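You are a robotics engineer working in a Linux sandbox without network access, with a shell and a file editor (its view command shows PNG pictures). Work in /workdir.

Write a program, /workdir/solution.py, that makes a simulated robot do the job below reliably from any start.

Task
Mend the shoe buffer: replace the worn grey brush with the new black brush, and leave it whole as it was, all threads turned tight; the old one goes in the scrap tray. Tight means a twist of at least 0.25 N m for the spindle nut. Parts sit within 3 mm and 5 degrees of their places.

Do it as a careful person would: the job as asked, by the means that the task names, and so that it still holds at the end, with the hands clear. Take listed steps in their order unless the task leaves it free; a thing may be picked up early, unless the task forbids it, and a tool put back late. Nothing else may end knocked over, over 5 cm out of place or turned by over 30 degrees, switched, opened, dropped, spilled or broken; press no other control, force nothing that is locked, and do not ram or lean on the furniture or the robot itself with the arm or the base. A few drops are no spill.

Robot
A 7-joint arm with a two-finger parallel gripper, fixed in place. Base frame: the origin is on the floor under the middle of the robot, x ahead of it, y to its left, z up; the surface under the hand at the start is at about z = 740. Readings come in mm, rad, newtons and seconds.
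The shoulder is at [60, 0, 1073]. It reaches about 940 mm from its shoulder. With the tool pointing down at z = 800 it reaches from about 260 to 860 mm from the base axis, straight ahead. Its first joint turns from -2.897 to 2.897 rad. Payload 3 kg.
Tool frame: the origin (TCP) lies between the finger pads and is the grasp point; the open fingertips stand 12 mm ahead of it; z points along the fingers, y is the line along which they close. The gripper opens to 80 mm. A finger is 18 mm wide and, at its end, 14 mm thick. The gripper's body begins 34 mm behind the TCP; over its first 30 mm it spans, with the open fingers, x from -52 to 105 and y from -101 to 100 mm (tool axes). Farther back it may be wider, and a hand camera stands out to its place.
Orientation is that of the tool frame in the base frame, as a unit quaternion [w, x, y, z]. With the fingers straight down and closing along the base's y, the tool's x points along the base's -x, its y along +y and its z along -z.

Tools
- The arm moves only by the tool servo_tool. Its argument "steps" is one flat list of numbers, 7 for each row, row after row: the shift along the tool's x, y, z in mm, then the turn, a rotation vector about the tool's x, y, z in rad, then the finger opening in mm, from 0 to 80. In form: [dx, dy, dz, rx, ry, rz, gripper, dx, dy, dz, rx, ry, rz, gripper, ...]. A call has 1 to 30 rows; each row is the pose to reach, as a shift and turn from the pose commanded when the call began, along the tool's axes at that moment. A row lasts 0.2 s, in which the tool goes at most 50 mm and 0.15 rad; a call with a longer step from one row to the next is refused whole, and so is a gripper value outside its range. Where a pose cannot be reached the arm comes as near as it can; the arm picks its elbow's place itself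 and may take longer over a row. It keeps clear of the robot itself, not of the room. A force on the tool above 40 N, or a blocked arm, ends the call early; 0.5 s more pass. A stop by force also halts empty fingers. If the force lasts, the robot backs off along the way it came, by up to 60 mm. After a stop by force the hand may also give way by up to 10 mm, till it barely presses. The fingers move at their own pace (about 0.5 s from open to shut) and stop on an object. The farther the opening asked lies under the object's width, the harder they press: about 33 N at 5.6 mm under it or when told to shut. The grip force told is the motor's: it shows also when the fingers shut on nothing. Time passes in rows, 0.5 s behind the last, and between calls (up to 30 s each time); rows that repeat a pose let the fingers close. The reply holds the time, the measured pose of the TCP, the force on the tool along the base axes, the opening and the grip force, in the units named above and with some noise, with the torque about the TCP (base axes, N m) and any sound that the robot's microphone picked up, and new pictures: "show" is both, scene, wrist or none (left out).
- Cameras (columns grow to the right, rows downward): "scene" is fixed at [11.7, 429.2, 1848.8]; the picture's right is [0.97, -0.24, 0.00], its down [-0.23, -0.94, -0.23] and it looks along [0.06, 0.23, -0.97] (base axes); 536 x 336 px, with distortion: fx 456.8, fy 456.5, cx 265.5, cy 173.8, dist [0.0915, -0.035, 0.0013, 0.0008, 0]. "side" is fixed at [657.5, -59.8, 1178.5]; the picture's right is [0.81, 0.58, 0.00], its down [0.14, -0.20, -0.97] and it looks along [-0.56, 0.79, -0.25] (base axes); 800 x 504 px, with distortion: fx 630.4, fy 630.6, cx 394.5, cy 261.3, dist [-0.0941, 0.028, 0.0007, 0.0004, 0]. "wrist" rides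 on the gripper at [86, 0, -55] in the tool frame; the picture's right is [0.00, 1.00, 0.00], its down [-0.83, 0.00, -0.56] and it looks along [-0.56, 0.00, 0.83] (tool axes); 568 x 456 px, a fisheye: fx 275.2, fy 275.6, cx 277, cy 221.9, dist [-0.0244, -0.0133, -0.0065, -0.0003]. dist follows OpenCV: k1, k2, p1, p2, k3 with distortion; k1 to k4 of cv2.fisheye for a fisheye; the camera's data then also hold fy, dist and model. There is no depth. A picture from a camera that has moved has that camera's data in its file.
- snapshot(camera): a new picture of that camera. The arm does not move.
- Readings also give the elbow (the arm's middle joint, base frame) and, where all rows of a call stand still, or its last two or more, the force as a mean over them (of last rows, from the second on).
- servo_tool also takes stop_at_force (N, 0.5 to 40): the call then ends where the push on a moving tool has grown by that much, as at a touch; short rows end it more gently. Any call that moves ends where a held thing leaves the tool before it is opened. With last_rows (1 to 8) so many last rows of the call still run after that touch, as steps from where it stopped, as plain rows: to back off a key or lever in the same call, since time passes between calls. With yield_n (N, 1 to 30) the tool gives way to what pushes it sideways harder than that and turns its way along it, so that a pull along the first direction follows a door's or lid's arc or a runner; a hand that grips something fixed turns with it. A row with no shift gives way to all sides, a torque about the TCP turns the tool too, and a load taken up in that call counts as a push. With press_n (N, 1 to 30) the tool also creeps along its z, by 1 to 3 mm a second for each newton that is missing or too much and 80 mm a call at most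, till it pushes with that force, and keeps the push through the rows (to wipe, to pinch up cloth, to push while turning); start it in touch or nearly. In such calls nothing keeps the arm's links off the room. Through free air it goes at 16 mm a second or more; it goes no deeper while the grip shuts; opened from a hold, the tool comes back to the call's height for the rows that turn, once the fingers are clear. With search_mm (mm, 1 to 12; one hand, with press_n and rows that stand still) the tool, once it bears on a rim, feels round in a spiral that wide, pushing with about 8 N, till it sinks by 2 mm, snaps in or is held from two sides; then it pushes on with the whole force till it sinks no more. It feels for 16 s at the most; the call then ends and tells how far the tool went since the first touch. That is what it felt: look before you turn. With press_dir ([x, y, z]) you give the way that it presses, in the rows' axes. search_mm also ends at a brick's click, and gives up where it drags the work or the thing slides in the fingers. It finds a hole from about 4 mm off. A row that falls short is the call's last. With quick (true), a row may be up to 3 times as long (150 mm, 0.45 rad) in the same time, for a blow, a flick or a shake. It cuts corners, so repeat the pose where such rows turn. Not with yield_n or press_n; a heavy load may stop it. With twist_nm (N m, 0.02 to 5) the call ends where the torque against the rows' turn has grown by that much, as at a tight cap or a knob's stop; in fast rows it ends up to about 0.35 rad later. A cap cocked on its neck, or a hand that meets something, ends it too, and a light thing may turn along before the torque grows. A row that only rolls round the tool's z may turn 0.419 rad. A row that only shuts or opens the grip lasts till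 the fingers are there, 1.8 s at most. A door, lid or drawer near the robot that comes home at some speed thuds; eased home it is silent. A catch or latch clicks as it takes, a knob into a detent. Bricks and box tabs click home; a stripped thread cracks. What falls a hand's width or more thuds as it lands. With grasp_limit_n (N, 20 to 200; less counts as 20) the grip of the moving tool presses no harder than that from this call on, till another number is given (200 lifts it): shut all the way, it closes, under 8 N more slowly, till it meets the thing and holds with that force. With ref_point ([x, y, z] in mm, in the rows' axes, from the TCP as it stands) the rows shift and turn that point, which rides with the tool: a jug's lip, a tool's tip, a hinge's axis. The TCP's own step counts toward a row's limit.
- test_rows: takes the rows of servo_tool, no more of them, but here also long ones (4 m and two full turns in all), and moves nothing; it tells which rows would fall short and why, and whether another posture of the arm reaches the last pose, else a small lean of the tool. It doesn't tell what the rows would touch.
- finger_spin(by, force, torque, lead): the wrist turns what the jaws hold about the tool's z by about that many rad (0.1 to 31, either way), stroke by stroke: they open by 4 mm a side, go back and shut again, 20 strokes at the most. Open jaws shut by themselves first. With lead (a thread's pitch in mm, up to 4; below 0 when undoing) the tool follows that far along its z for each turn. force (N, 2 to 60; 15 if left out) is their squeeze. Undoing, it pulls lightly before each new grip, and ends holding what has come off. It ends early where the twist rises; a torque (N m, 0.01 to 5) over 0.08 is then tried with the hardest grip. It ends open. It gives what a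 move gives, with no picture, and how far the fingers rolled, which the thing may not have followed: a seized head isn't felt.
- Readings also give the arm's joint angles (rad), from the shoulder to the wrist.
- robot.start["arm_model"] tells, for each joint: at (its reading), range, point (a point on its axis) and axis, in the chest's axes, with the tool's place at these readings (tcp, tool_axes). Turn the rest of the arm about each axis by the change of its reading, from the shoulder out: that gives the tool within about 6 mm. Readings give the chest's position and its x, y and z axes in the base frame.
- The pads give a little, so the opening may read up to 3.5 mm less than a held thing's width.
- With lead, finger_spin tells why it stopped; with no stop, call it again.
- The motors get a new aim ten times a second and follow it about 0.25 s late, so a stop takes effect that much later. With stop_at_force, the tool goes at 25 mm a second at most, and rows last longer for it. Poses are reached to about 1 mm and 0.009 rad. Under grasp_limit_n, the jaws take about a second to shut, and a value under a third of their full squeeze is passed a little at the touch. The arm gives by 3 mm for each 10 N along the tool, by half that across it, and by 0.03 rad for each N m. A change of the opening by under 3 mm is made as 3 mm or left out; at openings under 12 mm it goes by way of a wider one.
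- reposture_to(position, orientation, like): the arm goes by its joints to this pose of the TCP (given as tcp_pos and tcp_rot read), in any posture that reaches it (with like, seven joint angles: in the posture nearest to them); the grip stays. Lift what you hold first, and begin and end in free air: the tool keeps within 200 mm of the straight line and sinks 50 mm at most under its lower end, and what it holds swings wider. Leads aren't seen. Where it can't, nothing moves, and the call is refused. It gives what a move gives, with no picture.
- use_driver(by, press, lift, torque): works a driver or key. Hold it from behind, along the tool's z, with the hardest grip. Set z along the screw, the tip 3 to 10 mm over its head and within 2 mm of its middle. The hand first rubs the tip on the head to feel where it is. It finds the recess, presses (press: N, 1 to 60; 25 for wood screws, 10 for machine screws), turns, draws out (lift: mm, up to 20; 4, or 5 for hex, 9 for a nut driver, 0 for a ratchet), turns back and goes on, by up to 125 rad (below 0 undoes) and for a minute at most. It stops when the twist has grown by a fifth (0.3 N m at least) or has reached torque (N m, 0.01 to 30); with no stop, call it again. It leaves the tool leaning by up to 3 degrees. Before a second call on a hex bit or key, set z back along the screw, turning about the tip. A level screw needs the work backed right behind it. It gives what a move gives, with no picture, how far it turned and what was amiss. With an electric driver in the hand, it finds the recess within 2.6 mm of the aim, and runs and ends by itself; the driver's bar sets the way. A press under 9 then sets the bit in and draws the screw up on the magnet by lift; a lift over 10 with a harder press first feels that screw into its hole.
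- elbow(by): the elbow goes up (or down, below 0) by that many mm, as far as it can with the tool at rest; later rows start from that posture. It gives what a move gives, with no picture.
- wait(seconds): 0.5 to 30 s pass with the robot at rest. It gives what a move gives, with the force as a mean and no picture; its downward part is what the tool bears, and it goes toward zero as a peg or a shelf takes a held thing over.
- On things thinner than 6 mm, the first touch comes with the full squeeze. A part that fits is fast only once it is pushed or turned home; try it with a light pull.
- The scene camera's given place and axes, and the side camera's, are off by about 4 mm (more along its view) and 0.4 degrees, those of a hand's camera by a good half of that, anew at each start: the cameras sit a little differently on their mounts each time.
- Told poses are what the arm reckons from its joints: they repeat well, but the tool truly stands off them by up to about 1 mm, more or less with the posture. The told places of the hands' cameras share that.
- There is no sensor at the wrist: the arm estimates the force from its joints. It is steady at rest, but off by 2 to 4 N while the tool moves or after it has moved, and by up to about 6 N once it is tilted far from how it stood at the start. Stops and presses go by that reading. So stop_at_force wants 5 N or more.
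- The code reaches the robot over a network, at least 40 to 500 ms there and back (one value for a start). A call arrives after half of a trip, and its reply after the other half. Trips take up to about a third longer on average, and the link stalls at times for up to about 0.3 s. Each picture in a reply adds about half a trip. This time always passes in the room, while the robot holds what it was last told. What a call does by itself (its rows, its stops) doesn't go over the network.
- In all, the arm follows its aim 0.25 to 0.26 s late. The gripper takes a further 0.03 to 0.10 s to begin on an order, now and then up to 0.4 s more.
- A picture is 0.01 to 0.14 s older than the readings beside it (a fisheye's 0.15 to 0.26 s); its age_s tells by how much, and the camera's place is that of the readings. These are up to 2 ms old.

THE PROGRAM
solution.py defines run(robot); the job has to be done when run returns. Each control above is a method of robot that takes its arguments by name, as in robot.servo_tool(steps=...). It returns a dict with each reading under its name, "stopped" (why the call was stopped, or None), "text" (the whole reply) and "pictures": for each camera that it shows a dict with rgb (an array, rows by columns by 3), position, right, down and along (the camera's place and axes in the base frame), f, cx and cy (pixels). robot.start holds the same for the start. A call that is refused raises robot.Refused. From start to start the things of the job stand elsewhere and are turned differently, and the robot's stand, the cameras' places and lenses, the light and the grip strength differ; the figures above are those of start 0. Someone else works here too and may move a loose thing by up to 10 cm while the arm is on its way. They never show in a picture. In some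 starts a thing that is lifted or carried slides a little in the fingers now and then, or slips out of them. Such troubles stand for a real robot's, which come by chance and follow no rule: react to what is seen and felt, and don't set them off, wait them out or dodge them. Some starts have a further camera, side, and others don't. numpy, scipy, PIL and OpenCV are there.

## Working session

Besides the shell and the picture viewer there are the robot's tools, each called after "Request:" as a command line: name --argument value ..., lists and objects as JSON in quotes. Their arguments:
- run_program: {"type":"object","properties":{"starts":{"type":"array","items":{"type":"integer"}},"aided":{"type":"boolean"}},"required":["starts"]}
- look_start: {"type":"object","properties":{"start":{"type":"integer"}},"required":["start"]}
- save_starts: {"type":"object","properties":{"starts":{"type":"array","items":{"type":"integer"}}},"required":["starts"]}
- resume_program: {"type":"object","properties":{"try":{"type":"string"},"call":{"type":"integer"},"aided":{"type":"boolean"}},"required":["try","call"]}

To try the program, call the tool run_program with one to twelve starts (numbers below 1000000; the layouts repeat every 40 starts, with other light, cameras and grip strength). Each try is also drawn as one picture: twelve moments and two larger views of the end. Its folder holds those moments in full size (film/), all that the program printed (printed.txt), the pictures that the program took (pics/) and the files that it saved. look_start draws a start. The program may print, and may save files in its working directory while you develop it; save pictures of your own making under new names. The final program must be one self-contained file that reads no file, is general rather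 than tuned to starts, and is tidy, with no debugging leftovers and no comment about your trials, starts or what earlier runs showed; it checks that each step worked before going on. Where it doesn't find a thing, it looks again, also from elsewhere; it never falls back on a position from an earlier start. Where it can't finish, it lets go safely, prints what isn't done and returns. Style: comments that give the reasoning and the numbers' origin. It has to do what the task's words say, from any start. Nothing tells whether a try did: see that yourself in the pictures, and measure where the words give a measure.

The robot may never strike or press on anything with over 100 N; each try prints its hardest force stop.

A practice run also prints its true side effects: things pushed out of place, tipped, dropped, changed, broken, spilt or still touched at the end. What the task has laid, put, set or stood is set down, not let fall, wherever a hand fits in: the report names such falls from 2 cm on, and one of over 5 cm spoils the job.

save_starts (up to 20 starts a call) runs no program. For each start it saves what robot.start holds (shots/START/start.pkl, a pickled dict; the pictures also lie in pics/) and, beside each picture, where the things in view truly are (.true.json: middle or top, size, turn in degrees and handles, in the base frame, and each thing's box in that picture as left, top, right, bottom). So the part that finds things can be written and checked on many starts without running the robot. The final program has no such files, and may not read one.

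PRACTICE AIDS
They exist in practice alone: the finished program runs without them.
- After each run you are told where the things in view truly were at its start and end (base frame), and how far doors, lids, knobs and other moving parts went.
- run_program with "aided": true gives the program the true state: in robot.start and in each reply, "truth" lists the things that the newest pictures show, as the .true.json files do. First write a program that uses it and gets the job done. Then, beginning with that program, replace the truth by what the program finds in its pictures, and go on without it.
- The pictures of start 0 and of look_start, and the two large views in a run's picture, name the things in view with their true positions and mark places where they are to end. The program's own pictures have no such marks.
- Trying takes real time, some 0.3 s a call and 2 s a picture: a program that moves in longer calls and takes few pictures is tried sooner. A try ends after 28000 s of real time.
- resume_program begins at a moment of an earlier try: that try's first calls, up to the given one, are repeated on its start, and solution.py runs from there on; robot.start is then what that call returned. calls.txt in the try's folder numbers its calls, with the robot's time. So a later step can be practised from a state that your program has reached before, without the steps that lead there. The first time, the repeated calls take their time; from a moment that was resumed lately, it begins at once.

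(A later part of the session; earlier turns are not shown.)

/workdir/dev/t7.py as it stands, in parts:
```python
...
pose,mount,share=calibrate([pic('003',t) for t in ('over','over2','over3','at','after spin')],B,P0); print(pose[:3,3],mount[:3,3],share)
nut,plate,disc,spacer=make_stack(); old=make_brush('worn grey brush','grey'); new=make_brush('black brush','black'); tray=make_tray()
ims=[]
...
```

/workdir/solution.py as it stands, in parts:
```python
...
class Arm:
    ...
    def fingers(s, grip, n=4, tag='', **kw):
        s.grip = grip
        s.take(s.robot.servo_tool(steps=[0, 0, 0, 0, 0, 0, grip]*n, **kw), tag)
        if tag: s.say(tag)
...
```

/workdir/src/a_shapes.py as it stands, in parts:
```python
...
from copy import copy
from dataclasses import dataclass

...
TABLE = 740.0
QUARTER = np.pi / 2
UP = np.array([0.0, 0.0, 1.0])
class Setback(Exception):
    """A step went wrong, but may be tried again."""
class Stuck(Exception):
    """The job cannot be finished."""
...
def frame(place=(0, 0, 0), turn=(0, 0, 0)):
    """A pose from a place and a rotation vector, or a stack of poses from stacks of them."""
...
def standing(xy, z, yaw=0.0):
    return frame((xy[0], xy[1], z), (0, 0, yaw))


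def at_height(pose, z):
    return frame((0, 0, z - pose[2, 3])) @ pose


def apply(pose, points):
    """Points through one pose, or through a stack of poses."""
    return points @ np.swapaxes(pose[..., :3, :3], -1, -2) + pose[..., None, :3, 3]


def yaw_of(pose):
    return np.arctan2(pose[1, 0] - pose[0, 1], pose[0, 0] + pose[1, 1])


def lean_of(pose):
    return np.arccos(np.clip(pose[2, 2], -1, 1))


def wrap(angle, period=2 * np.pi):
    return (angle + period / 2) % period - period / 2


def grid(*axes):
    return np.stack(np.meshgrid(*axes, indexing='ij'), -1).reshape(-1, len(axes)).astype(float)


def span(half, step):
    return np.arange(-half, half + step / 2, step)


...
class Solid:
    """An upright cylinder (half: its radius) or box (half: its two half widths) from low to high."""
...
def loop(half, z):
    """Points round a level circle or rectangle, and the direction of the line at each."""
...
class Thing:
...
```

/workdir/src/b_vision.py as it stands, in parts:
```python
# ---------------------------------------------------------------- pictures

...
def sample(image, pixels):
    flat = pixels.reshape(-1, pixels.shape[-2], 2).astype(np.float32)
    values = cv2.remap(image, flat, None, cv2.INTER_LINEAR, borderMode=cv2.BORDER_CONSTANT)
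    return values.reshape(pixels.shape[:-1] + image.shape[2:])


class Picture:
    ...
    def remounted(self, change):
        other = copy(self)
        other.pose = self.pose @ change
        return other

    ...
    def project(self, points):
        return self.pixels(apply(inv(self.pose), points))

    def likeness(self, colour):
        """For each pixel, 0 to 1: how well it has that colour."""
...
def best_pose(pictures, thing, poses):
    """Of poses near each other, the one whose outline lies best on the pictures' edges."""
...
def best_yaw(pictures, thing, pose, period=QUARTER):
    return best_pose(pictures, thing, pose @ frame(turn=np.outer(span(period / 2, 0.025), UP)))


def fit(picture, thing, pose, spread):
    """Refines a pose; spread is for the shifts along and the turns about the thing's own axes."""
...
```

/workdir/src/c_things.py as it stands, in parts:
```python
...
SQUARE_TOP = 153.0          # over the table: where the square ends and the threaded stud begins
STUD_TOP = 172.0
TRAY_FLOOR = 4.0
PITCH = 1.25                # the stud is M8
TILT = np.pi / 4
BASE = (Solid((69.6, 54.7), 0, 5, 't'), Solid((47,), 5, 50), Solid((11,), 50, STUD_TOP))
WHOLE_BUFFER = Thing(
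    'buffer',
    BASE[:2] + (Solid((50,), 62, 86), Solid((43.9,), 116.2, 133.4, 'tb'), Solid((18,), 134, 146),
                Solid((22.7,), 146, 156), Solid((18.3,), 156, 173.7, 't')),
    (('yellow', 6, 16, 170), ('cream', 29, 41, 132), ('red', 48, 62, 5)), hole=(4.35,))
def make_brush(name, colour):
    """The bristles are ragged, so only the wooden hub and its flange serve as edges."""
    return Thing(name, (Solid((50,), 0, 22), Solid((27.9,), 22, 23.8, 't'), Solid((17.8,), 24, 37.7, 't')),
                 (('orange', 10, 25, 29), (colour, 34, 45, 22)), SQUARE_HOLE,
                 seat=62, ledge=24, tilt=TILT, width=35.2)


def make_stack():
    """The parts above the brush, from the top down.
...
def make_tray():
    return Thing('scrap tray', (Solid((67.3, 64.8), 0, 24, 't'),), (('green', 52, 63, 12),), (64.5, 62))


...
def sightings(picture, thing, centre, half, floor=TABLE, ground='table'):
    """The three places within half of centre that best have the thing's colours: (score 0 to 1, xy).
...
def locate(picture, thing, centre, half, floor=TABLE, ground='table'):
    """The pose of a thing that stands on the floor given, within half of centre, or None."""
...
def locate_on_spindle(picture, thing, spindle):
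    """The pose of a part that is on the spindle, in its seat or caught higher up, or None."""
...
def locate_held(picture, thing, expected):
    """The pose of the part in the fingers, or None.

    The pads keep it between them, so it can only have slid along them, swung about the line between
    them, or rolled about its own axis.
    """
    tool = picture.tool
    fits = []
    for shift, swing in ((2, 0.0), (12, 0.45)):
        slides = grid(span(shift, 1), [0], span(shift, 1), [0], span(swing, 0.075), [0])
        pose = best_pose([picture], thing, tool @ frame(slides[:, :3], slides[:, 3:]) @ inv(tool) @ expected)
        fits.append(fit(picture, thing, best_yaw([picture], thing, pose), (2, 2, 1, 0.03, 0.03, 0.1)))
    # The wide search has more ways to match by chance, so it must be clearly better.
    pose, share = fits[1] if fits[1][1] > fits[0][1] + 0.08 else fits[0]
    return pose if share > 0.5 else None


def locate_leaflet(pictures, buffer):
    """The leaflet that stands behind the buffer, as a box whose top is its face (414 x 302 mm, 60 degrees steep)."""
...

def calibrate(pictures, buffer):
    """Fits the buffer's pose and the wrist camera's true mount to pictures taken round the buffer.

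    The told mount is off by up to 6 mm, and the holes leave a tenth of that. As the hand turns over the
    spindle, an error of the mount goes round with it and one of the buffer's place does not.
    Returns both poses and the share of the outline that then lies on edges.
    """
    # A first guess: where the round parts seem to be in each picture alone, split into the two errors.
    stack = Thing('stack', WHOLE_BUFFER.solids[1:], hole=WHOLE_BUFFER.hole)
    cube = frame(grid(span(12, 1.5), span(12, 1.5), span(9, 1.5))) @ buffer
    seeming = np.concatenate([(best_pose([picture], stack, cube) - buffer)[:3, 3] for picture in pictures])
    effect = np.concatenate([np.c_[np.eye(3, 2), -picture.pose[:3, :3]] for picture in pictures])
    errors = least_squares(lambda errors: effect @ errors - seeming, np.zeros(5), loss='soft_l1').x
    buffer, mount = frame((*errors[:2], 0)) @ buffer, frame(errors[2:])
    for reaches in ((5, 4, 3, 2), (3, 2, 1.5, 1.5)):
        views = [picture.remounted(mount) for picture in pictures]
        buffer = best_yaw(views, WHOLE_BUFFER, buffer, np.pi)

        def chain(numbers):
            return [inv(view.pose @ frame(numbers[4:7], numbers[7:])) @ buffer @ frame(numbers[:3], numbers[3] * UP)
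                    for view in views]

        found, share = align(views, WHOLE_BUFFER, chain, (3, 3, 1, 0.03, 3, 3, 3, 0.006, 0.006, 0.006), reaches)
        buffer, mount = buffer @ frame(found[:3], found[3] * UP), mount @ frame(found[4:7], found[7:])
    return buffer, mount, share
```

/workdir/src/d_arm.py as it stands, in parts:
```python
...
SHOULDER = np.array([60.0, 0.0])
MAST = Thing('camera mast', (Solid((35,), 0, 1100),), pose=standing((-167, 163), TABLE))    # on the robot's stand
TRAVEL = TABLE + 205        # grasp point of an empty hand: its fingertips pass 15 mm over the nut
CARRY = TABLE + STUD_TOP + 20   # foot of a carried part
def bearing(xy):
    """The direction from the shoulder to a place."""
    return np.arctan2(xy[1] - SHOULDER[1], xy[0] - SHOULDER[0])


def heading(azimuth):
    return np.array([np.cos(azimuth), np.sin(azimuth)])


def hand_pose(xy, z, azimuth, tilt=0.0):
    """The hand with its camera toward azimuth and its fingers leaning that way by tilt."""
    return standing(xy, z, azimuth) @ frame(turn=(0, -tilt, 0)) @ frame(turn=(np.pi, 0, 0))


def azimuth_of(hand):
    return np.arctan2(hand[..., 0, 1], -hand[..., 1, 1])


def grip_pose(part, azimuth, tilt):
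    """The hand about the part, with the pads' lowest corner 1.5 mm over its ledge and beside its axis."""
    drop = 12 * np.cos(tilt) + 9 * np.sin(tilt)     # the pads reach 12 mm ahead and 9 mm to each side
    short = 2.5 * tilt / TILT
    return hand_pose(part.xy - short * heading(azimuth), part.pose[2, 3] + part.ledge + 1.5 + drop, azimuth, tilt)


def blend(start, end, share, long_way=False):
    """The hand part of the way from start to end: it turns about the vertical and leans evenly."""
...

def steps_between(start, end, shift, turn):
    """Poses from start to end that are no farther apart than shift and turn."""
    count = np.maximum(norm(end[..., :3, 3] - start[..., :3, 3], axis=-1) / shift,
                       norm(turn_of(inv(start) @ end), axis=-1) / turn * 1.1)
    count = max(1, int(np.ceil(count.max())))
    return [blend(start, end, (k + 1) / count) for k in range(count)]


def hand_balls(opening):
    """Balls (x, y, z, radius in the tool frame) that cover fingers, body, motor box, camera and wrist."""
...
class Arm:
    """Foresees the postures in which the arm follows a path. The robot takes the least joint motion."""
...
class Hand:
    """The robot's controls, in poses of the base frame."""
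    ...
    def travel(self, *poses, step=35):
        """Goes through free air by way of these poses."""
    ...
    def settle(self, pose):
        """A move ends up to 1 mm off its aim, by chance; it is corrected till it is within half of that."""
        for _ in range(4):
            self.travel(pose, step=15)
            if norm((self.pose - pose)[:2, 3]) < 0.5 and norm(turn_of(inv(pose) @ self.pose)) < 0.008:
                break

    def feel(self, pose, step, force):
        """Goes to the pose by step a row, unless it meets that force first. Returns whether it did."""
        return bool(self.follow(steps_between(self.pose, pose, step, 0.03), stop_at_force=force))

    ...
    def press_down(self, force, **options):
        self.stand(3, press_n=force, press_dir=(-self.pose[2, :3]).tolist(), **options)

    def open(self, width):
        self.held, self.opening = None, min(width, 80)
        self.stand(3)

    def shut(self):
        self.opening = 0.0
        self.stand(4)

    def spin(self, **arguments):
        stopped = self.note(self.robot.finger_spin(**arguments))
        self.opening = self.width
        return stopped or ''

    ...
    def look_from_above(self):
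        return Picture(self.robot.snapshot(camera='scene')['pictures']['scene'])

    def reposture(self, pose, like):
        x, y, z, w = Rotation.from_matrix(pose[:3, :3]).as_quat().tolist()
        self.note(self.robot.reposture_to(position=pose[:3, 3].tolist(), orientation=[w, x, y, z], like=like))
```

```bash
cd /workdir; cat > src/e_job.py <<'E'
# ---------------------------------------------------------------- the job

OPEN = 70.0         # the fingers then pass the widest grip (45 mm) with 12 mm to spare on each side
TOUCH = 8.0         # N that count as a touch: the force reading drifts by up to 4 N on the move
MOVED = 130.0       # how far round its last place a thing is looked for: it may be moved by 100 mm
TIGHT = 0.5         # N m: twice what the task asks, since the torque reading drifts by some tenths of that
SETBACKS = 15


class Job:
    def __init__(self, robot):
        self.hand, self.arm = Hand(robot), Arm(robot.start)
        self.stack = make_stack()
        self.nut = self.stack[0]
        self.worn, self.fresh = make_brush('worn grey brush', 'grey'), make_brush('black brush', 'black')
        self.parts = (*self.stack, self.worn, self.fresh)
        self.tray = make_tray()
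        self.base = Thing('base', BASE, place='spindle')
        self.fixtures = []
        self.spots = None       # places on the bare table
        self.grip = None        # the held part's pose in the tool frame
        self.tight = False

    # ------------------------------------------------ getting about

    def obstacles(self, but=None):
        return [thing for thing in (*self.fixtures, self.base, self.tray, *self.parts)
                if thing is not but and thing.pose is not None and thing.place not in ('hand', 'lost')]

    def cheapest(self, routes, extra=0.0, part=None, grip=None):
        """The index of the best of these routes from the present pose, or None."""
        if not routes:
            return None
        balls = hand_balls(OPEN)
        if part:
            rim = apply(grip, loop((part.radius,), part.height)[0][::4])
            balls = np.r_[balls, np.c_[rim, np.zeros(len(rim))]]
        spindle = SHOULDER if self.base.pose is None else self.base.xy
        costs = extra + self.arm.costs(self.hand.joints, [[self.hand.pose] + route for route in routes],
                                       balls, self.obstacles(part), spindle)
        return costs.argmin() if np.isfinite(costs.min()) else None

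    def go(self, pose):
        """Takes the empty hand to a pose in free air. Returns whether there was a way."""
        routes = ways(self.hand.pose, pose, TRAVEL)
        best = self.cheapest(routes)
        if best is not None:
            self.hand.travel(*routes[best])
        return best is not None

    def rise(self):
        """Straight up to where the hand and what it holds are over everything."""
        if self.hand.held:
            height = self.hand.pose[2, 3] + CARRY - (self.hand.pose @ self.grip)[2, 3]
        else:
            height = TRAVEL
            if self.hand.opening < OPEN:
                self.hand.open(OPEN)
        if self.hand.pose[2, 3] < height - 3:
            self.hand.travel(at_height(self.hand.pose, height), step=12)

    def go_home(self, direction):
        """To a plain posture with the elbow up, in front of and over everything in that direction."""
        home = hand_pose(SHOULDER + 480 * heading(direction), TABLE + 360, direction + np.pi)
        self.hand.travel(at_height(self.hand.pose, max(self.hand.pose[2, 3], TABLE + 250)))
        self.hand.travel(hand_pose(home[:2, 3], home[2, 3], azimuth_of(self.hand.pose), tilt_of(self.hand.pose)))
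        self.hand.reposture(home, [float(direction), -0.2, 0, 2.2, 0, 1.1, 0])

    # ------------------------------------------------ looking

    def lookouts(self, direction):
        """Pictures of the whole table, from the wrist and from above, with the arm in different places."""
        for turn in (0, -0.7, 0.7):
            self.go_home(np.clip(direction + turn, -1.8, 1.8))
            yield self.hand.look()
            yield self.hand.look_from_above()

    def look(self):
        """A wrist picture; loose things that it shows in a new place are noted there."""
        picture = self.hand.look()
        for thing in self.obstacles():
            if thing.place == 'table' and thing.rings and sightings(picture, thing, thing.xy, 9)[0][0] < 0.3:
                pose = locate(picture, thing, thing.xy, MOVED)
                thing.pose = thing.pose if pose is None else pose
        return picture

    def look_at(self, xy):
        """A picture of that place from 300 mm above, with nothing in the way; None where the arm can't get there."""
        direction = bearing(xy)
        reach = np.clip(norm(xy - SHOULDER) - 100, 400, 700)
        pose = hand_pose(SHOULDER + reach * heading(direction), TABLE + 320, direction + np.pi)
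        if not self.go(pose):
            self.go_home(direction)
            if not self.go(pose):
                return None
        return self.hand.look()

    def find_buffer(self, scene):
        """A picture of the buffer from above, and its place to about 10 mm."""
        for picture in chain([scene], self.lookouts(0.5)):
            for score, xy in sightings(picture, WHOLE_BUFFER, SHOULDER, 900, ground=None):
                overview = self.look_at(xy) if score > 0.35 else None
                if overview:
                    score, xy = sightings(overview, WHOLE_BUFFER, xy, MOVED, ground=None)[0]
                    if score > 0.45:
                        return overview, xy
        raise Stuck('the buffer was not found')

    def survey(self, scene):
        """Measures the buffer and the wrist camera, and finds the leaflet, the free table and the loose things."""
        overview, xy = self.find_buffer(scene)
        away = bearing(xy)
        # The wrist can turn from a quarter turn one way to half a turn the other way of facing the robot.
        round_trip = [hand_pose(xy, TRAVEL, away + quarters * QUARTER) for quarters in (1, 2, 3, 4)]
        pictures = [overview]
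        for pose in round_trip:
            self.hand.travel(pose)
            pictures.append(self.hand.look())
        buffer, self.hand.mount, share = calibrate(pictures, standing(xy, TABLE))
        if share < 0.7:
            raise Setback('the buffer could not be measured')
        pictures = [scene] + [picture.remounted(self.hand.mount) for picture in pictures]
        if buffer[:2, 1] @ heading(away) < 0:
            buffer = buffer @ frame(turn=np.pi * UP)
        self.base.pose = buffer
        for part in (*self.stack, self.worn):
            part.pose, part.place = buffer @ frame(part.seat * UP), 'spindle'
        self.fixtures = [*ROBOT, locate_leaflet(pictures, buffer)]
        self.spots = bare_spots(pictures, self.base.xy)
        for thing in (self.fresh, self.tray):
            poses = (locate(picture, thing, self.base.xy, 450) for picture in pictures[1:])
            thing.pose = next((pose for pose in poses if pose is not None), None)
            if thing.pose is None:
                self.search(thing)

    def search(self, thing):
        """Looks for a thing on the spindle, and then all over the table."""
        if thing.place == 'lost' and self.go(hand_pose(self.base.xy, TRAVEL + 30, bearing(self.base.xy) + np.pi)):
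            pose = locate_on_spindle(self.hand.look(), thing, self.base.pose)
            if pose is not None:
                thing.pose, thing.place = pose, 'spindle'
                return
        for picture in self.lookouts(bearing(self.base.xy)):
            for score, xy in sightings(picture, thing, self.base.xy, 600):
                close = self.look_at(xy) if score > 0.35 else None
                pose = close and locate(close, thing, xy, 60)
                if pose is not None:
                    thing.pose, thing.place = pose, 'table'
                    return
        raise Stuck(f'the {thing.name} was not found')

    def relocate(self, part):
        """Looks at a part that the hand is over. Returns how far it is from where it was thought to be."""
        picture = self.look()
        if part.place == 'spindle':
            pose = locate_on_spindle(picture, part, self.base.pose)
        else:
            pose = locate(picture, part, part.xy, MOVED)
        if pose is None:
            part.place = 'lost'
            raise Setback(f'the {part.name} is not where it was')
        part.pose = pose

    def measure_grip(self):
        """Sees how the held part lies in the fingers. Returns whether it could."""
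        picture = self.look()
        pose = locate_held(picture, self.hand.held, self.hand.pose @ self.grip)
        if pose is not None:
            self.grip = inv(self.hand.pose) @ pose
        return pose is not None

    # ------------------------------------------------ taking

    def seats(self, part):
        """The poses that a part may have in its seat: four for a square hole, any for the nut."""
        turns = np.arange(0, 2 * np.pi, QUARTER / 3 if part is self.nut else QUARTER)
        return self.base.pose @ frame(part.seat * UP, np.outer(turns, UP))

    def plan_grip(self, part, goal):
        """The best grip's azimuth and tilt, and the route to it; None if there is none from this posture."""
        options = [(part.tilt, part.tilt and goal == 'spindle')] if 'spindle' in (part.place, goal) else []
        if part.place != 'spindle':
            # A grip that can't take the part to the spindle can still move it to a better place.
            options += [(tilt, False) for tilt in (0, TILT / 2, TILT)]
        for tilt, onward in options:
            routes, azimuths = [], []
            for azimuth in np.arange(0, 2 * np.pi, QUARTER / 6):
                hold = grip_pose(part, azimuth, tilt)
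                grip, height = inv(hold) @ part.pose, CARRY + (hold - part.pose)[2, 3]
                # A leaning hand has few ways to stand at the spindle, so its grip must suit one of them.
                sequels = [[]]
                if onward:
                    sequels = [way for seat in self.seats(part) for way in ways(hold, seat @ inv(grip), height)]
                for route in ways(self.hand.pose, hold, height):
                    routes += [route + sequel for sequel in sequels]
                    azimuths += [azimuth] * len(sequels)
            best = self.cheapest(routes, 0.0, part, grip)
            if best is not None:
                return azimuths[best], tilt, routes[best]
        return None

    def approach(self, part, goal):
        """Brings the open hand round the part, unless the part turns out to be elsewhere."""
        plan = self.plan_grip(part, goal)
        if plan is None:
            self.go_home(bearing(part.xy))
            plan = self.plan_grip(part, goal)
        if plan is None:
            raise Stuck(f'the arm has no way to grip the {part.name}')
        azimuth, tilt, route = plan
        planned = part.pose
        self.hand.travel(*route[:3])
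        self.relocate(part)
        if norm((part.pose - planned)[:3, 3]) > 15:
            raise Setback(f'the {part.name} has been moved')
        self.close_in(part, azimuth, tilt)

    def close_in(self, part, azimuth, tilt):
        """Takes a last look from 45 mm above the grip and feels down to it."""
        expected = part.pose
        above = frame(45 * UP) @ grip_pose(part, azimuth, tilt)
        if self.hand.pose[2, 3] > above[2, 3] + 5:
            self.hand.settle(at_height(above, self.hand.pose[2, 3]))
        self.hand.travel(above, step=15)
        self.relocate(part)
        if norm((part.pose - expected)[:2, 3]) > 8:
            raise Setback(f'the {part.name} has been moved')
        hold = grip_pose(part, azimuth, tilt)
        if self.hand.feel(hold, 5, TOUCH) and self.hand.pose[2, 3] > hold[2, 3] + 5:
            raise Setback(f'the fingers met something over the {part.name}')
        self.hand.settle(hold)

    def take(self, part, goal):
        self.approach(part, goal)
        if part is self.nut and part.place == 'spindle':
            self.unscrew()
        else:
            self.hand.shut()
        if abs(self.hand.width - part.width) > 3:
            raise Setback(f'the fingers shut to {self.hand.width} mm, which is not the {part.name}')
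        self.grip = inv(self.hand.pose) @ part.pose
        self.hand.held, part.place = part, 'hand'
        self.rise()

    def unscrew(self):
        """Turns the nut till it is off its thread and held. It has 6 turns, and a call makes 2 to 3."""
        self.tight = False
        for _ in range(7):
            grip = inv(self.hand.pose) @ self.nut.pose
            if 'come off' in self.hand.spin(by=-31, force=30, torque=1.5, lead=-PITCH):
                self.nut.pose = self.hand.pose @ grip
                self.hand.shut()
                return
            # Each call leaves the hand a little off the axis.
            self.close_in(self.nut, azimuth_of(self.hand.pose), 0)
        raise Stuck('the spindle nut does not come off')

    # ------------------------------------------------ putting

    def parking(self, part):
        """Poses for the part on free spots of the table, and what each costs by its distance.

        A hand reaches 115 mm to the side, and a leaning one about 200 mm behind it: so much is kept
        free round the things that need one.
        """
        reach = norm(self.spots - SHOULDER, axis=1)
        free = (reach > 560) & (reach < 740) if part.tilt else (reach > 430) & (reach < 700)
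        for thing in self.obstacles():
            wide = part.tilt or thing.tilt or thing is self.tray or thing.place == 'spindle'
            gap = thing.distance(np.c_[self.spots, np.full(len(self.spots), TABLE + 2)])
            free &= gap > (140 if wide else part.radius + 55)
        spots = self.spots[free]
        spots = spots[np.argsort(norm(spots - self.hand.pose[:2, 3], axis=1))[:16]]
        return [standing(xy, TABLE, yaw) for xy in spots for yaw in np.arange(0, 2 * np.pi, QUARTER / 3)]

    def carry(self, targets):
        """Carries the held part to right over the best of these poses. Returns that one, or None."""
        height = CARRY + (self.hand.pose - self.hand.pose @ self.grip)[2, 3]
        routes = [route for target in targets for route in ways(self.hand.pose, target @ inv(self.grip), height)]
        # 200 mm of way count as much as a joint that comes a sixth of a radian nearer to its limit.
        distance = np.array([norm((route[-1] - self.hand.pose)[:2, 3]) for route in routes])
        best = self.cheapest(routes, distance / 200, self.hand.held, self.grip)
        if best is None:
            return None
        self.hand.travel(*routes[best][:3])
        return targets[best // 2]

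    def set_down(self, target):
        """Lowers the held part till it stands at the target, and lets go."""
        part = self.hand.held
        self.hand.travel(frame(45 * UP) @ target @ inv(self.grip), step=20)
        self.measure_grip()
        target = standing(target[:2, 3], target[2, 3], yaw_of(self.hand.pose @ self.grip))
        self.hand.feel(frame(-UP) @ target @ inv(self.grip), 5, TOUCH)
        pose = self.hand.pose @ self.grip
        if pose[2, 3] > target[2, 3] + 7:
            raise Setback(f'something is in the way under the {part.name}')
        self.hand.open(OPEN)
        part.pose, part.place = at_height(pose, target[2, 3]), 'table'
        self.rise()

    def park(self):
        part = self.hand.held
        target = self.carry(self.parking(part))
        if target is None:
            raise Stuck(f'there is no place to put the {part.name} down')
        self.set_down(target)
        self.relocate(part)

    def scrap(self):
        """Lays the held brush in the middle of the tray. Returns whether the arm had a way there."""
        target = self.carry([standing(self.tray.xy, TABLE + TRAY_FLOOR, yaw)
                             for yaw in np.arange(0, 2 * np.pi, QUARTER / 6)])
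        if target is None:
            return False
        self.set_down(target)
        picture = self.hand.look()
        tray = locate(picture, self.tray, self.tray.xy, MOVED)
        brush = locate(picture, self.worn, self.worn.xy, MOVED, TABLE + TRAY_FLOOR, None)
        if tray is None or brush is None:
            self.worn.place = 'lost'
            raise Setback('the worn brush is not seen in the tray')
        self.tray.pose, self.worn.pose = tray, brush
        # The tray's inside leaves the brush 12 mm each way.
        if np.abs((inv(tray) @ brush)[:2, 3]).max() < 20:
            self.worn.place = 'tray'
        return True

    def sits_well(self, part):
        """Whether the held part lies so that the hand's body will pass the spindle."""
        pose = self.hand.pose @ self.grip
        meant = grip_pose(replace(part, pose=np.eye(4)), 0, part.tilt)
        slide = (inv(pose) @ self.hand.pose)[:3, 3] - frame(turn=(azimuth_of(inv(pose) @ self.hand.pose)) * UP)[:3, :3] @ meant[:3, 3]
        swing = np.arccos(np.clip(self.grip[:3, 2] @ meant[2, :3], -1, 1))
        return norm(slide[:2]) < 3 and abs(slide[2]) < 5 and swing < 0.1

    def slide_on(self, seat):
        """Lowers the held part from just over the stud. Returns whether it got down to the seat."""
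        part, hold = self.hand.held, seat @ inv(self.grip)
        # The nut rests on the thread's start, about half way up the stud.
        end = STUD_TOP - 4 if part is self.nut else part.seat + 4

        def foot():
            return part.seat + (self.hand.pose - hold)[2, 3]

        line = frame((STUD_TOP + 4 - part.seat) * UP) @ hold
        self.hand.settle(line)
        for _ in range(3):
            # Slowly past the stud's tip and the square's shoulder, where it may catch.
            for height, step in ((max(SQUARE_TOP - 6, part.seat), 2), (part.seat - 1, 5)):
                if foot() > height + 1 and self.hand.feel(at_height(line, hold[2, 3] + height - part.seat), step, TOUCH):
                    break
            if foot() < end:
                return True
            caught = foot()
            self.hand.press_down(TOUCH, search_mm=3)
            if foot() > caught - 4:
                return False
            line = self.hand.pose
        return foot() < end

    def mount(self):
        """Puts the held part on the spindle. Returns whether its grip and the arm allowed that."""
        part = self.hand.held
        seat = self.carry(self.seats(part)) if self.sits_well(part) else None
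        if seat is None:
            return False
        # The hole takes 3 degrees either way; more than that is made up by trying to both sides.
        for twist in (0, 0, 0.04, -0.04):
            if not (self.measure_grip() and self.sits_well(part)):
                return False
            if self.slide_on(seat @ frame(turn=twist * UP)):
                break
            self.rise()
        else:
            return False
        part.pose, part.place = self.hand.pose @ self.grip, 'spindle'
        if part is self.nut:
            self.tighten()
        else:
            self.hand.open(OPEN)
            self.rise()
            self.relocate(part)
        return True

    def tighten(self):
        """Runs the nut down its thread till the torque is reached, and sees that it lies on the plate."""
        self.hand.held = None
        for _ in range(7):
            if 'torque asked for' in self.hand.spin(by=31, force=20, torque=TIGHT, lead=PITCH):
                self.rise()
                self.relocate(self.nut)
                self.tight = True
                return
            self.close_in(self.nut, azimuth_of(self.hand.pose), 0)
        raise Setback('the spindle nut does not get tight')

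    # ------------------------------------------------ the order of work

    def seated(self, part):
        return (part.place == 'spindle' and abs((part.pose - self.base.pose)[2, 3] - part.seat) < 2.5
                and (part is not self.nut or self.tight))

    def next_move(self):
        """The part that has to move next and where to; None when all is done."""
        if self.worn.place == 'spindle':
            for part in self.stack:
                if part.place != 'table':
                    return part, 'table'
        if self.worn.place != 'tray':
            return self.worn, 'tray'
        for part in (self.fresh, *self.stack[::-1]):
            if not self.seated(part):
                return part, 'spindle'
        return None

    def step(self):
        """Moves one part. Since it starts from where the parts are, it is also the way out of a setback."""
        self.rise()
        for part in self.parts:
            if part.place == 'lost':
                return self.search(part)
        part, goal = self.next_move()
        if not self.hand.held:
            self.take(part, goal)
        seen = self.measure_grip()
        if goal == 'table':
            self.park()
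        elif not (seen and (self.scrap() if goal == 'tray' else self.mount())):
            self.park()
            raise Setback(f'the {part.name} needs another grip')

    def work(self, scene):
        setbacks = 0
        while self.spots is None or self.next_move():
            try:
                self.survey(scene) if self.spots is None else self.step()
            except (Setback, self.hand.robot.Refused) as setback:
                print(f'Setback: {setback}')
                setbacks += 1
                if setbacks > SETBACKS:
                    raise Stuck('too much went wrong') from setback

    def withdraw(self):
        """Puts down what is still held and takes the hand well clear."""
        self.rise()
        if self.hand.held:
            self.park()
        self.hand.travel(at_height(self.hand.pose, max(self.hand.pose[2, 3], TABLE + 280)))


def run(robot):
    job = Job(robot)
    try:
        job.work(Picture(robot.start['pictures']['scene']))
        print('Done: the black brush is on, the nut is tight and the worn brush is in the tray.')
    except Stuck as reason:
        print(f'Not done: {reason}.')
    job.withdraw()
E
python - <<'E'
s=open('/workdir/src/a_shapes.py').read()
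s=s.replace("from dataclasses import dataclass","from dataclasses import dataclass, replace\nfrom itertools import chain")
open('/workdir/src/a_shapes.py','w').write(s)
s=open('/workdir/src/b_vision.py').read()
s=s.replace("chain","views_of")
open('/workdir/src/b_vision.py','w').write(s)
s=open('/workdir/src/c_things.py').read()
s=s.replace("chain","views_of")
s=s.replace('''def calibrate(''','''def bare_spots(pictures, centre):
    """Places round the centre where some picture shows nothing but table within 75 mm."""
    spots = centre + grid(span(480, 30), span(480, 30))
    patch = np.concatenate([loop((radius,), TABLE)[0][::4] for radius in (25, 50, 75)])
    points = patch + np.c_[spots, np.zeros(len(spots))][:, None]
    bare = np.max([sample(picture.likeness('table'), picture.project(points)) for picture in pictures], axis=0)
    return spots[bare.min(1) > 0.5]


def calibrate(''')
s=s.replace('''    fits = []
    for shift, swing in ((2, 0.0), (12, 0.45)):
        slides = grid(span(shift, 1), [0], span(shift, 1), [0], span(swing, 0.075), [0])
        pose = best_pose([picture], thing, tool @ frame(slides[:, :3], slides[:, 3:]) @ inv(tool) @ expected)
        fits.append(fit(picture, thing, best_yaw([picture], thing, pose), (2, 2, 1, 0.03, 0.03, 0.1)))
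    # The wide search has more ways to match by chance, so it must be clearly better.
    pose, share = fits[1] if fits[1][1] > fits[0][1] + 0.08 else fits[0]
    return pose if share > 0.5 else None
''','''    fits = []
    for shift, swing, lean in ((3, 0.0, 0.002), (12, 0.45, 0.03)):
        slides = grid(span(shift, 1), span(2, 1), span(shift, 1), [0], span(swing, 0.075), [0])
        slides = slides[(slides[:, 1] == 0) | (swing == 0)]
        pose = best_pose([picture], thing, tool @ frame(slides[:, :3], slides[:, 3:]) @ inv(tool) @ expected)
        fits.append(fit(picture, thing, best_yaw([picture], thing, pose), (2, 2, 1, lean, lean, 0.1)))
    # The wide search has more ways to match by chance, so it must be clearly better.
    pose, share = fits[1] if fits[1][1] > fits[0][1] + 0.08 else fits[0]
    return pose if share > 0.5 else None
''')
open('/workdir/src/c_things.py','w').write(s)
s=open('/workdir/src/d_arm.py').read()
s=s.replace('''MAST = Thing('camera mast', (Solid((35,), 0, 1100),), pose=standing((-167, 163), TABLE))    # on the robot's stand
''','''ROBOT = (Thing('shoulder', (Solid((110,), 0, 400),), pose=standing(SHOULDER, TABLE)),
         Thing('camera mast', (Solid((35,), 0, 1100),), pose=standing((-167, 163), TABLE)))
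''')
s=s.replace('''def grip_pose(''','''def tilt_of(hand):
    return np.arctan2(hand[2, 0], -hand[2, 2])


def grip_pose(''')
s=s.replace('''def steps_between(''','''def ways(start, goal, height):
    """Two routes that go up to the height, across and down to the goal, turning one way or the other."""
    up, over = (at_height(pose, max(pose[2, 3], height)) for pose in (start, goal))
    return [[up, blend(up, over, 0.5, long_way), over, goal] for long_way in (False, True)]


def steps_between(''')
open('/workdir/src/d_arm.py','w').write(s)
E
cat > dev/wrap.py <<'E'

# ======== development tracing
import sys, pickle, time, traceback
np.set_printoptions(precision=1, suppress=True, linewidth=200)
_run = run
def run(robot):
    out = open('trace.txt', 'w'); log = []; state = dict(n=0, truth={}, job=None); t00 = time.process_time()
    def say(*a): print(*a, file=out); out.flush()
    def callers():
        f = sys._getframe(2); names = []
        while f:
            if f.f_code.co_name not in ('call', 'run', 'work', 'step', 'follow', 'stand', 'wrapped', '<module>', '<genexpr>') and f.f_globals is globals(): names.append(f.f_code.co_name)
            f = f.f_back
        return '.'.join(names[::-1])
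    def strip(r):
        r = dict(r); r['pictures'] = {k: {a: b for a, b in p.items() if a != 'rgb'} for k, p in r.get('pictures', {}).items()}; return r
    class Proxy:
        start = robot.start; Refused = robot.Refused
        def __getattr__(s, name):
            def call(**kw):
                r = getattr(robot, name)(**kw); state['n'] += 1; who = callers()
                job = state['job']
                log.append((state['n'], who, strip(r), job and dict(mount=job.hand.mount, grip=job.grip, held=job.hand.held and job.hand.held.name, base=job.base.pose, poses={t.name: (t.pose, t.place) for t in (*job.parts, job.tray)})))
                for t in r.get('truth', []): state['truth'][t['name']] = (state['n'], t)
                if 'tcp_pos' in r:
                    w, x, y, z = r['tcp_rot']; P = frame(r['tcp_pos'], Rotation.from_quat([x, y, z, w]).as_rotvec())
                    extra = r['text'].split('chest axes')[1].split('\n', 1)[1:]
                    extra = ' '.join(l for l in ''.join(extra).split('\n') if l and not l.startswith('mean force') and 'picture' not in l)
                    say(f"{state['n']:3d} {r['clock']:5.1f} {who}", P[:3, 3], 'az %.0f t %.1f' % (np.degrees(azimuth_of(P)), np.degrees(tilt_of(P))), 'F', np.array(r['contact_force']), 'w', r['gripper_width'], '|', (r['stopped'] or '')[:60], extra[:200])
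                return r
            return call
    def err(thing, pose):
        n, t = state['truth'].get(thing.name, state['truth'].get('scrap') if 'tray' in thing.name else None) or (None, None)
        if n != state['n'] or 'centre' not in t: return ''
        return f"err {apply(pose, np.array([[0, 0, thing.height / 2]]))[0] - t['centre']} yaw {wrap(np.degrees(yaw_of(pose)) - t['yaw'], 90):.1f} true tilt {t['tilt']}"
    def trace(name):
        f = globals()[name]
        def wrapped(picture, thing, *a, **k):
            pose = f(picture, thing, *a, **k)
            if pose is None: say('      ', name, thing.name, None)
            else: say('      ', name, thing.name, pose[:3, 3], 'lean %.1f' % np.degrees(lean_of(pose)), 'share %.2f' % fit(picture, thing, pose, [.1, .1, .1, .001, .001, .001])[1], *(['in tool', (inv(picture.tool) @ pose)[:3, 3]] if 'held' in name else []), err(thing, pose))
            return pose
        globals()[name] = wrapped
    for name in ('locate', 'locate_on_spindle', 'locate_held'): trace(name)
    cal = globals()['calibrate']
    def wrapped(*a):
        b, m, s = cal(*a); say('       calibrate', b[:3, 3], 'yaw %.1f' % np.degrees(yaw_of(b)), m[:3, 3], 'share %.2f' % s, err(make_stack()[0], b @ frame((0, 0, 156)))); return b, m, s
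    globals()['calibrate'] = wrapped
    costs = Arm.costs
    def wrapped(*a):
        t = time.process_time(); c = costs(*a); say('       plan', len(c), 'feasible', np.isfinite(c).sum(), 'best %.2f' % c.min(), '%.1fs' % (time.process_time() - t)); return c
    Arm.costs = wrapped
    init = Job.__init__
    def wrapped(self, r): init(self, r); state['job'] = self
    Job.__init__ = wrapped
    sinit = Setback.__init__
    Setback.__init__ = lambda self, *a: (say('  SETBACK', *a), Exception.__init__(self, *a))[1]
    try:
        _run(Proxy())
    except Exception:
        say(traceback.format_exc()); print(traceback.format_exc()[-600:])
    finally:
        say('cpu %.0f s' % (time.process_time() - t00))
        pickle.dump(dict(start=strip(robot.start), log=log), open('log.pkl', 'wb'))
E
cat > dev/make.sh <<'E'
#!/bin/bash
cd /workdir
python - "$@" <<'P'
import glob,sys
s='\n\n'.join(open(f).read().rstrip('\n')+'\n' for f in sorted(glob.glob('src/[a-e]_*.py')))
if 'final' not in sys.argv: s+=open('dev/wrap.py').read()
open('solution.py','w').write(s); compile(s,'solution.py','exec')
P
E
chmod +x dev/make.sh; dev/make.sh; python -m pyflakes solution.py 2>&1 | head
```

```text
python3.13: No module named pyflakes
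```

Request:
run_program --starts '[0]' --aided true

```text
start 0: the program ran to its end; ended at 775 s after 342 calls; force stops 0; side effects: none; picture: runs/013_start0/film.png
truly, at the start (base frame, mm): black brush middle [271.0, 790.0, 759.0], turned 78.0 degrees; spindle spacer middle [70.0, 690.0, 848.0], turned 0.0 degrees; polishing disc middle [70.0, 690.0, 871.0], turned 0.0 degrees; clamp plate middle [70.0, 690.0, 891.0], turned 0.0 degrees; spindle nut middle [70.0, 690.0, 905.0], turned 0.0 degrees; worn grey brush middle [70.0, 690.0, 821.0], turned 0.0 degrees; scrap top [260.0, 615.0, 744.0], turned 0.0 degrees
truly, at the end (base frame, mm): black brush middle [70.0, 690.0, 821.0], turned 90.0 degrees; spindle spacer middle [70.0, 690.0, 848.0], turned 1.0 degrees; polishing disc middle [-111.0, 540.0, 755.0], turned 0.0 degrees; clamp plate middle [-140.0, 660.0, 745.0], turned 0.0 degrees; spindle nut middle [70.0, 481.0, 749.0], turned 13.0 degrees; worn grey brush middle [259.0, 617.0, 763.0], turned -16.0 degrees; scrap top [260.0, 615.0, 744.0], turned 0.0 degrees; scrap tray middle [260.0, 615.0, 752.0], turned 0.0 degrees; shoe buffer leaflet middle [-35.0, 962.0, 873.0], turned -1.0 degrees
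Setback: the polishing disc is not where it was
Setback: the fingers shut to 14.0 mm, which is not the spindle spacer
Setback: the fingers shut to 14.0 mm, which is not the spindle spacer
Setback: the fingers shut to 14.0 mm, which is not the spindle spacer
Setback: the fingers shut to 14.0 mm, which is not the spindle spacer
Setback: the fingers shut to 14.0 mm, which is not the spindle spacer
Setback: the fingers shut to 14.0 mm, which is not the spindle spacer
Setback: the fingers shut to 14.0 mm, which is not the spindle spacer
Setback: the fingers shut to 14.0 mm, which is not the spindle spacer
Setback: the fingers shut to 14.0 mm, which is not the spindle spacer
Setback: the fingers shut to 14.0 mm, which is not the spindle spacer
Setback: the fingers shut to 14.0 mm, which is not the spindle spacer
Setback: the fingers shut to 14.0 mm, which is not the spindle spacer
Setback: the fingers shut to 14.0 mm, which is not the spindle spacer
Setback: the fingers shut to 14.0 mm, which is not the spindle spacer
Setback: the fingers shut to 14.0 mm, which is not the spindle spacer
Not done: too much went wrong.
```

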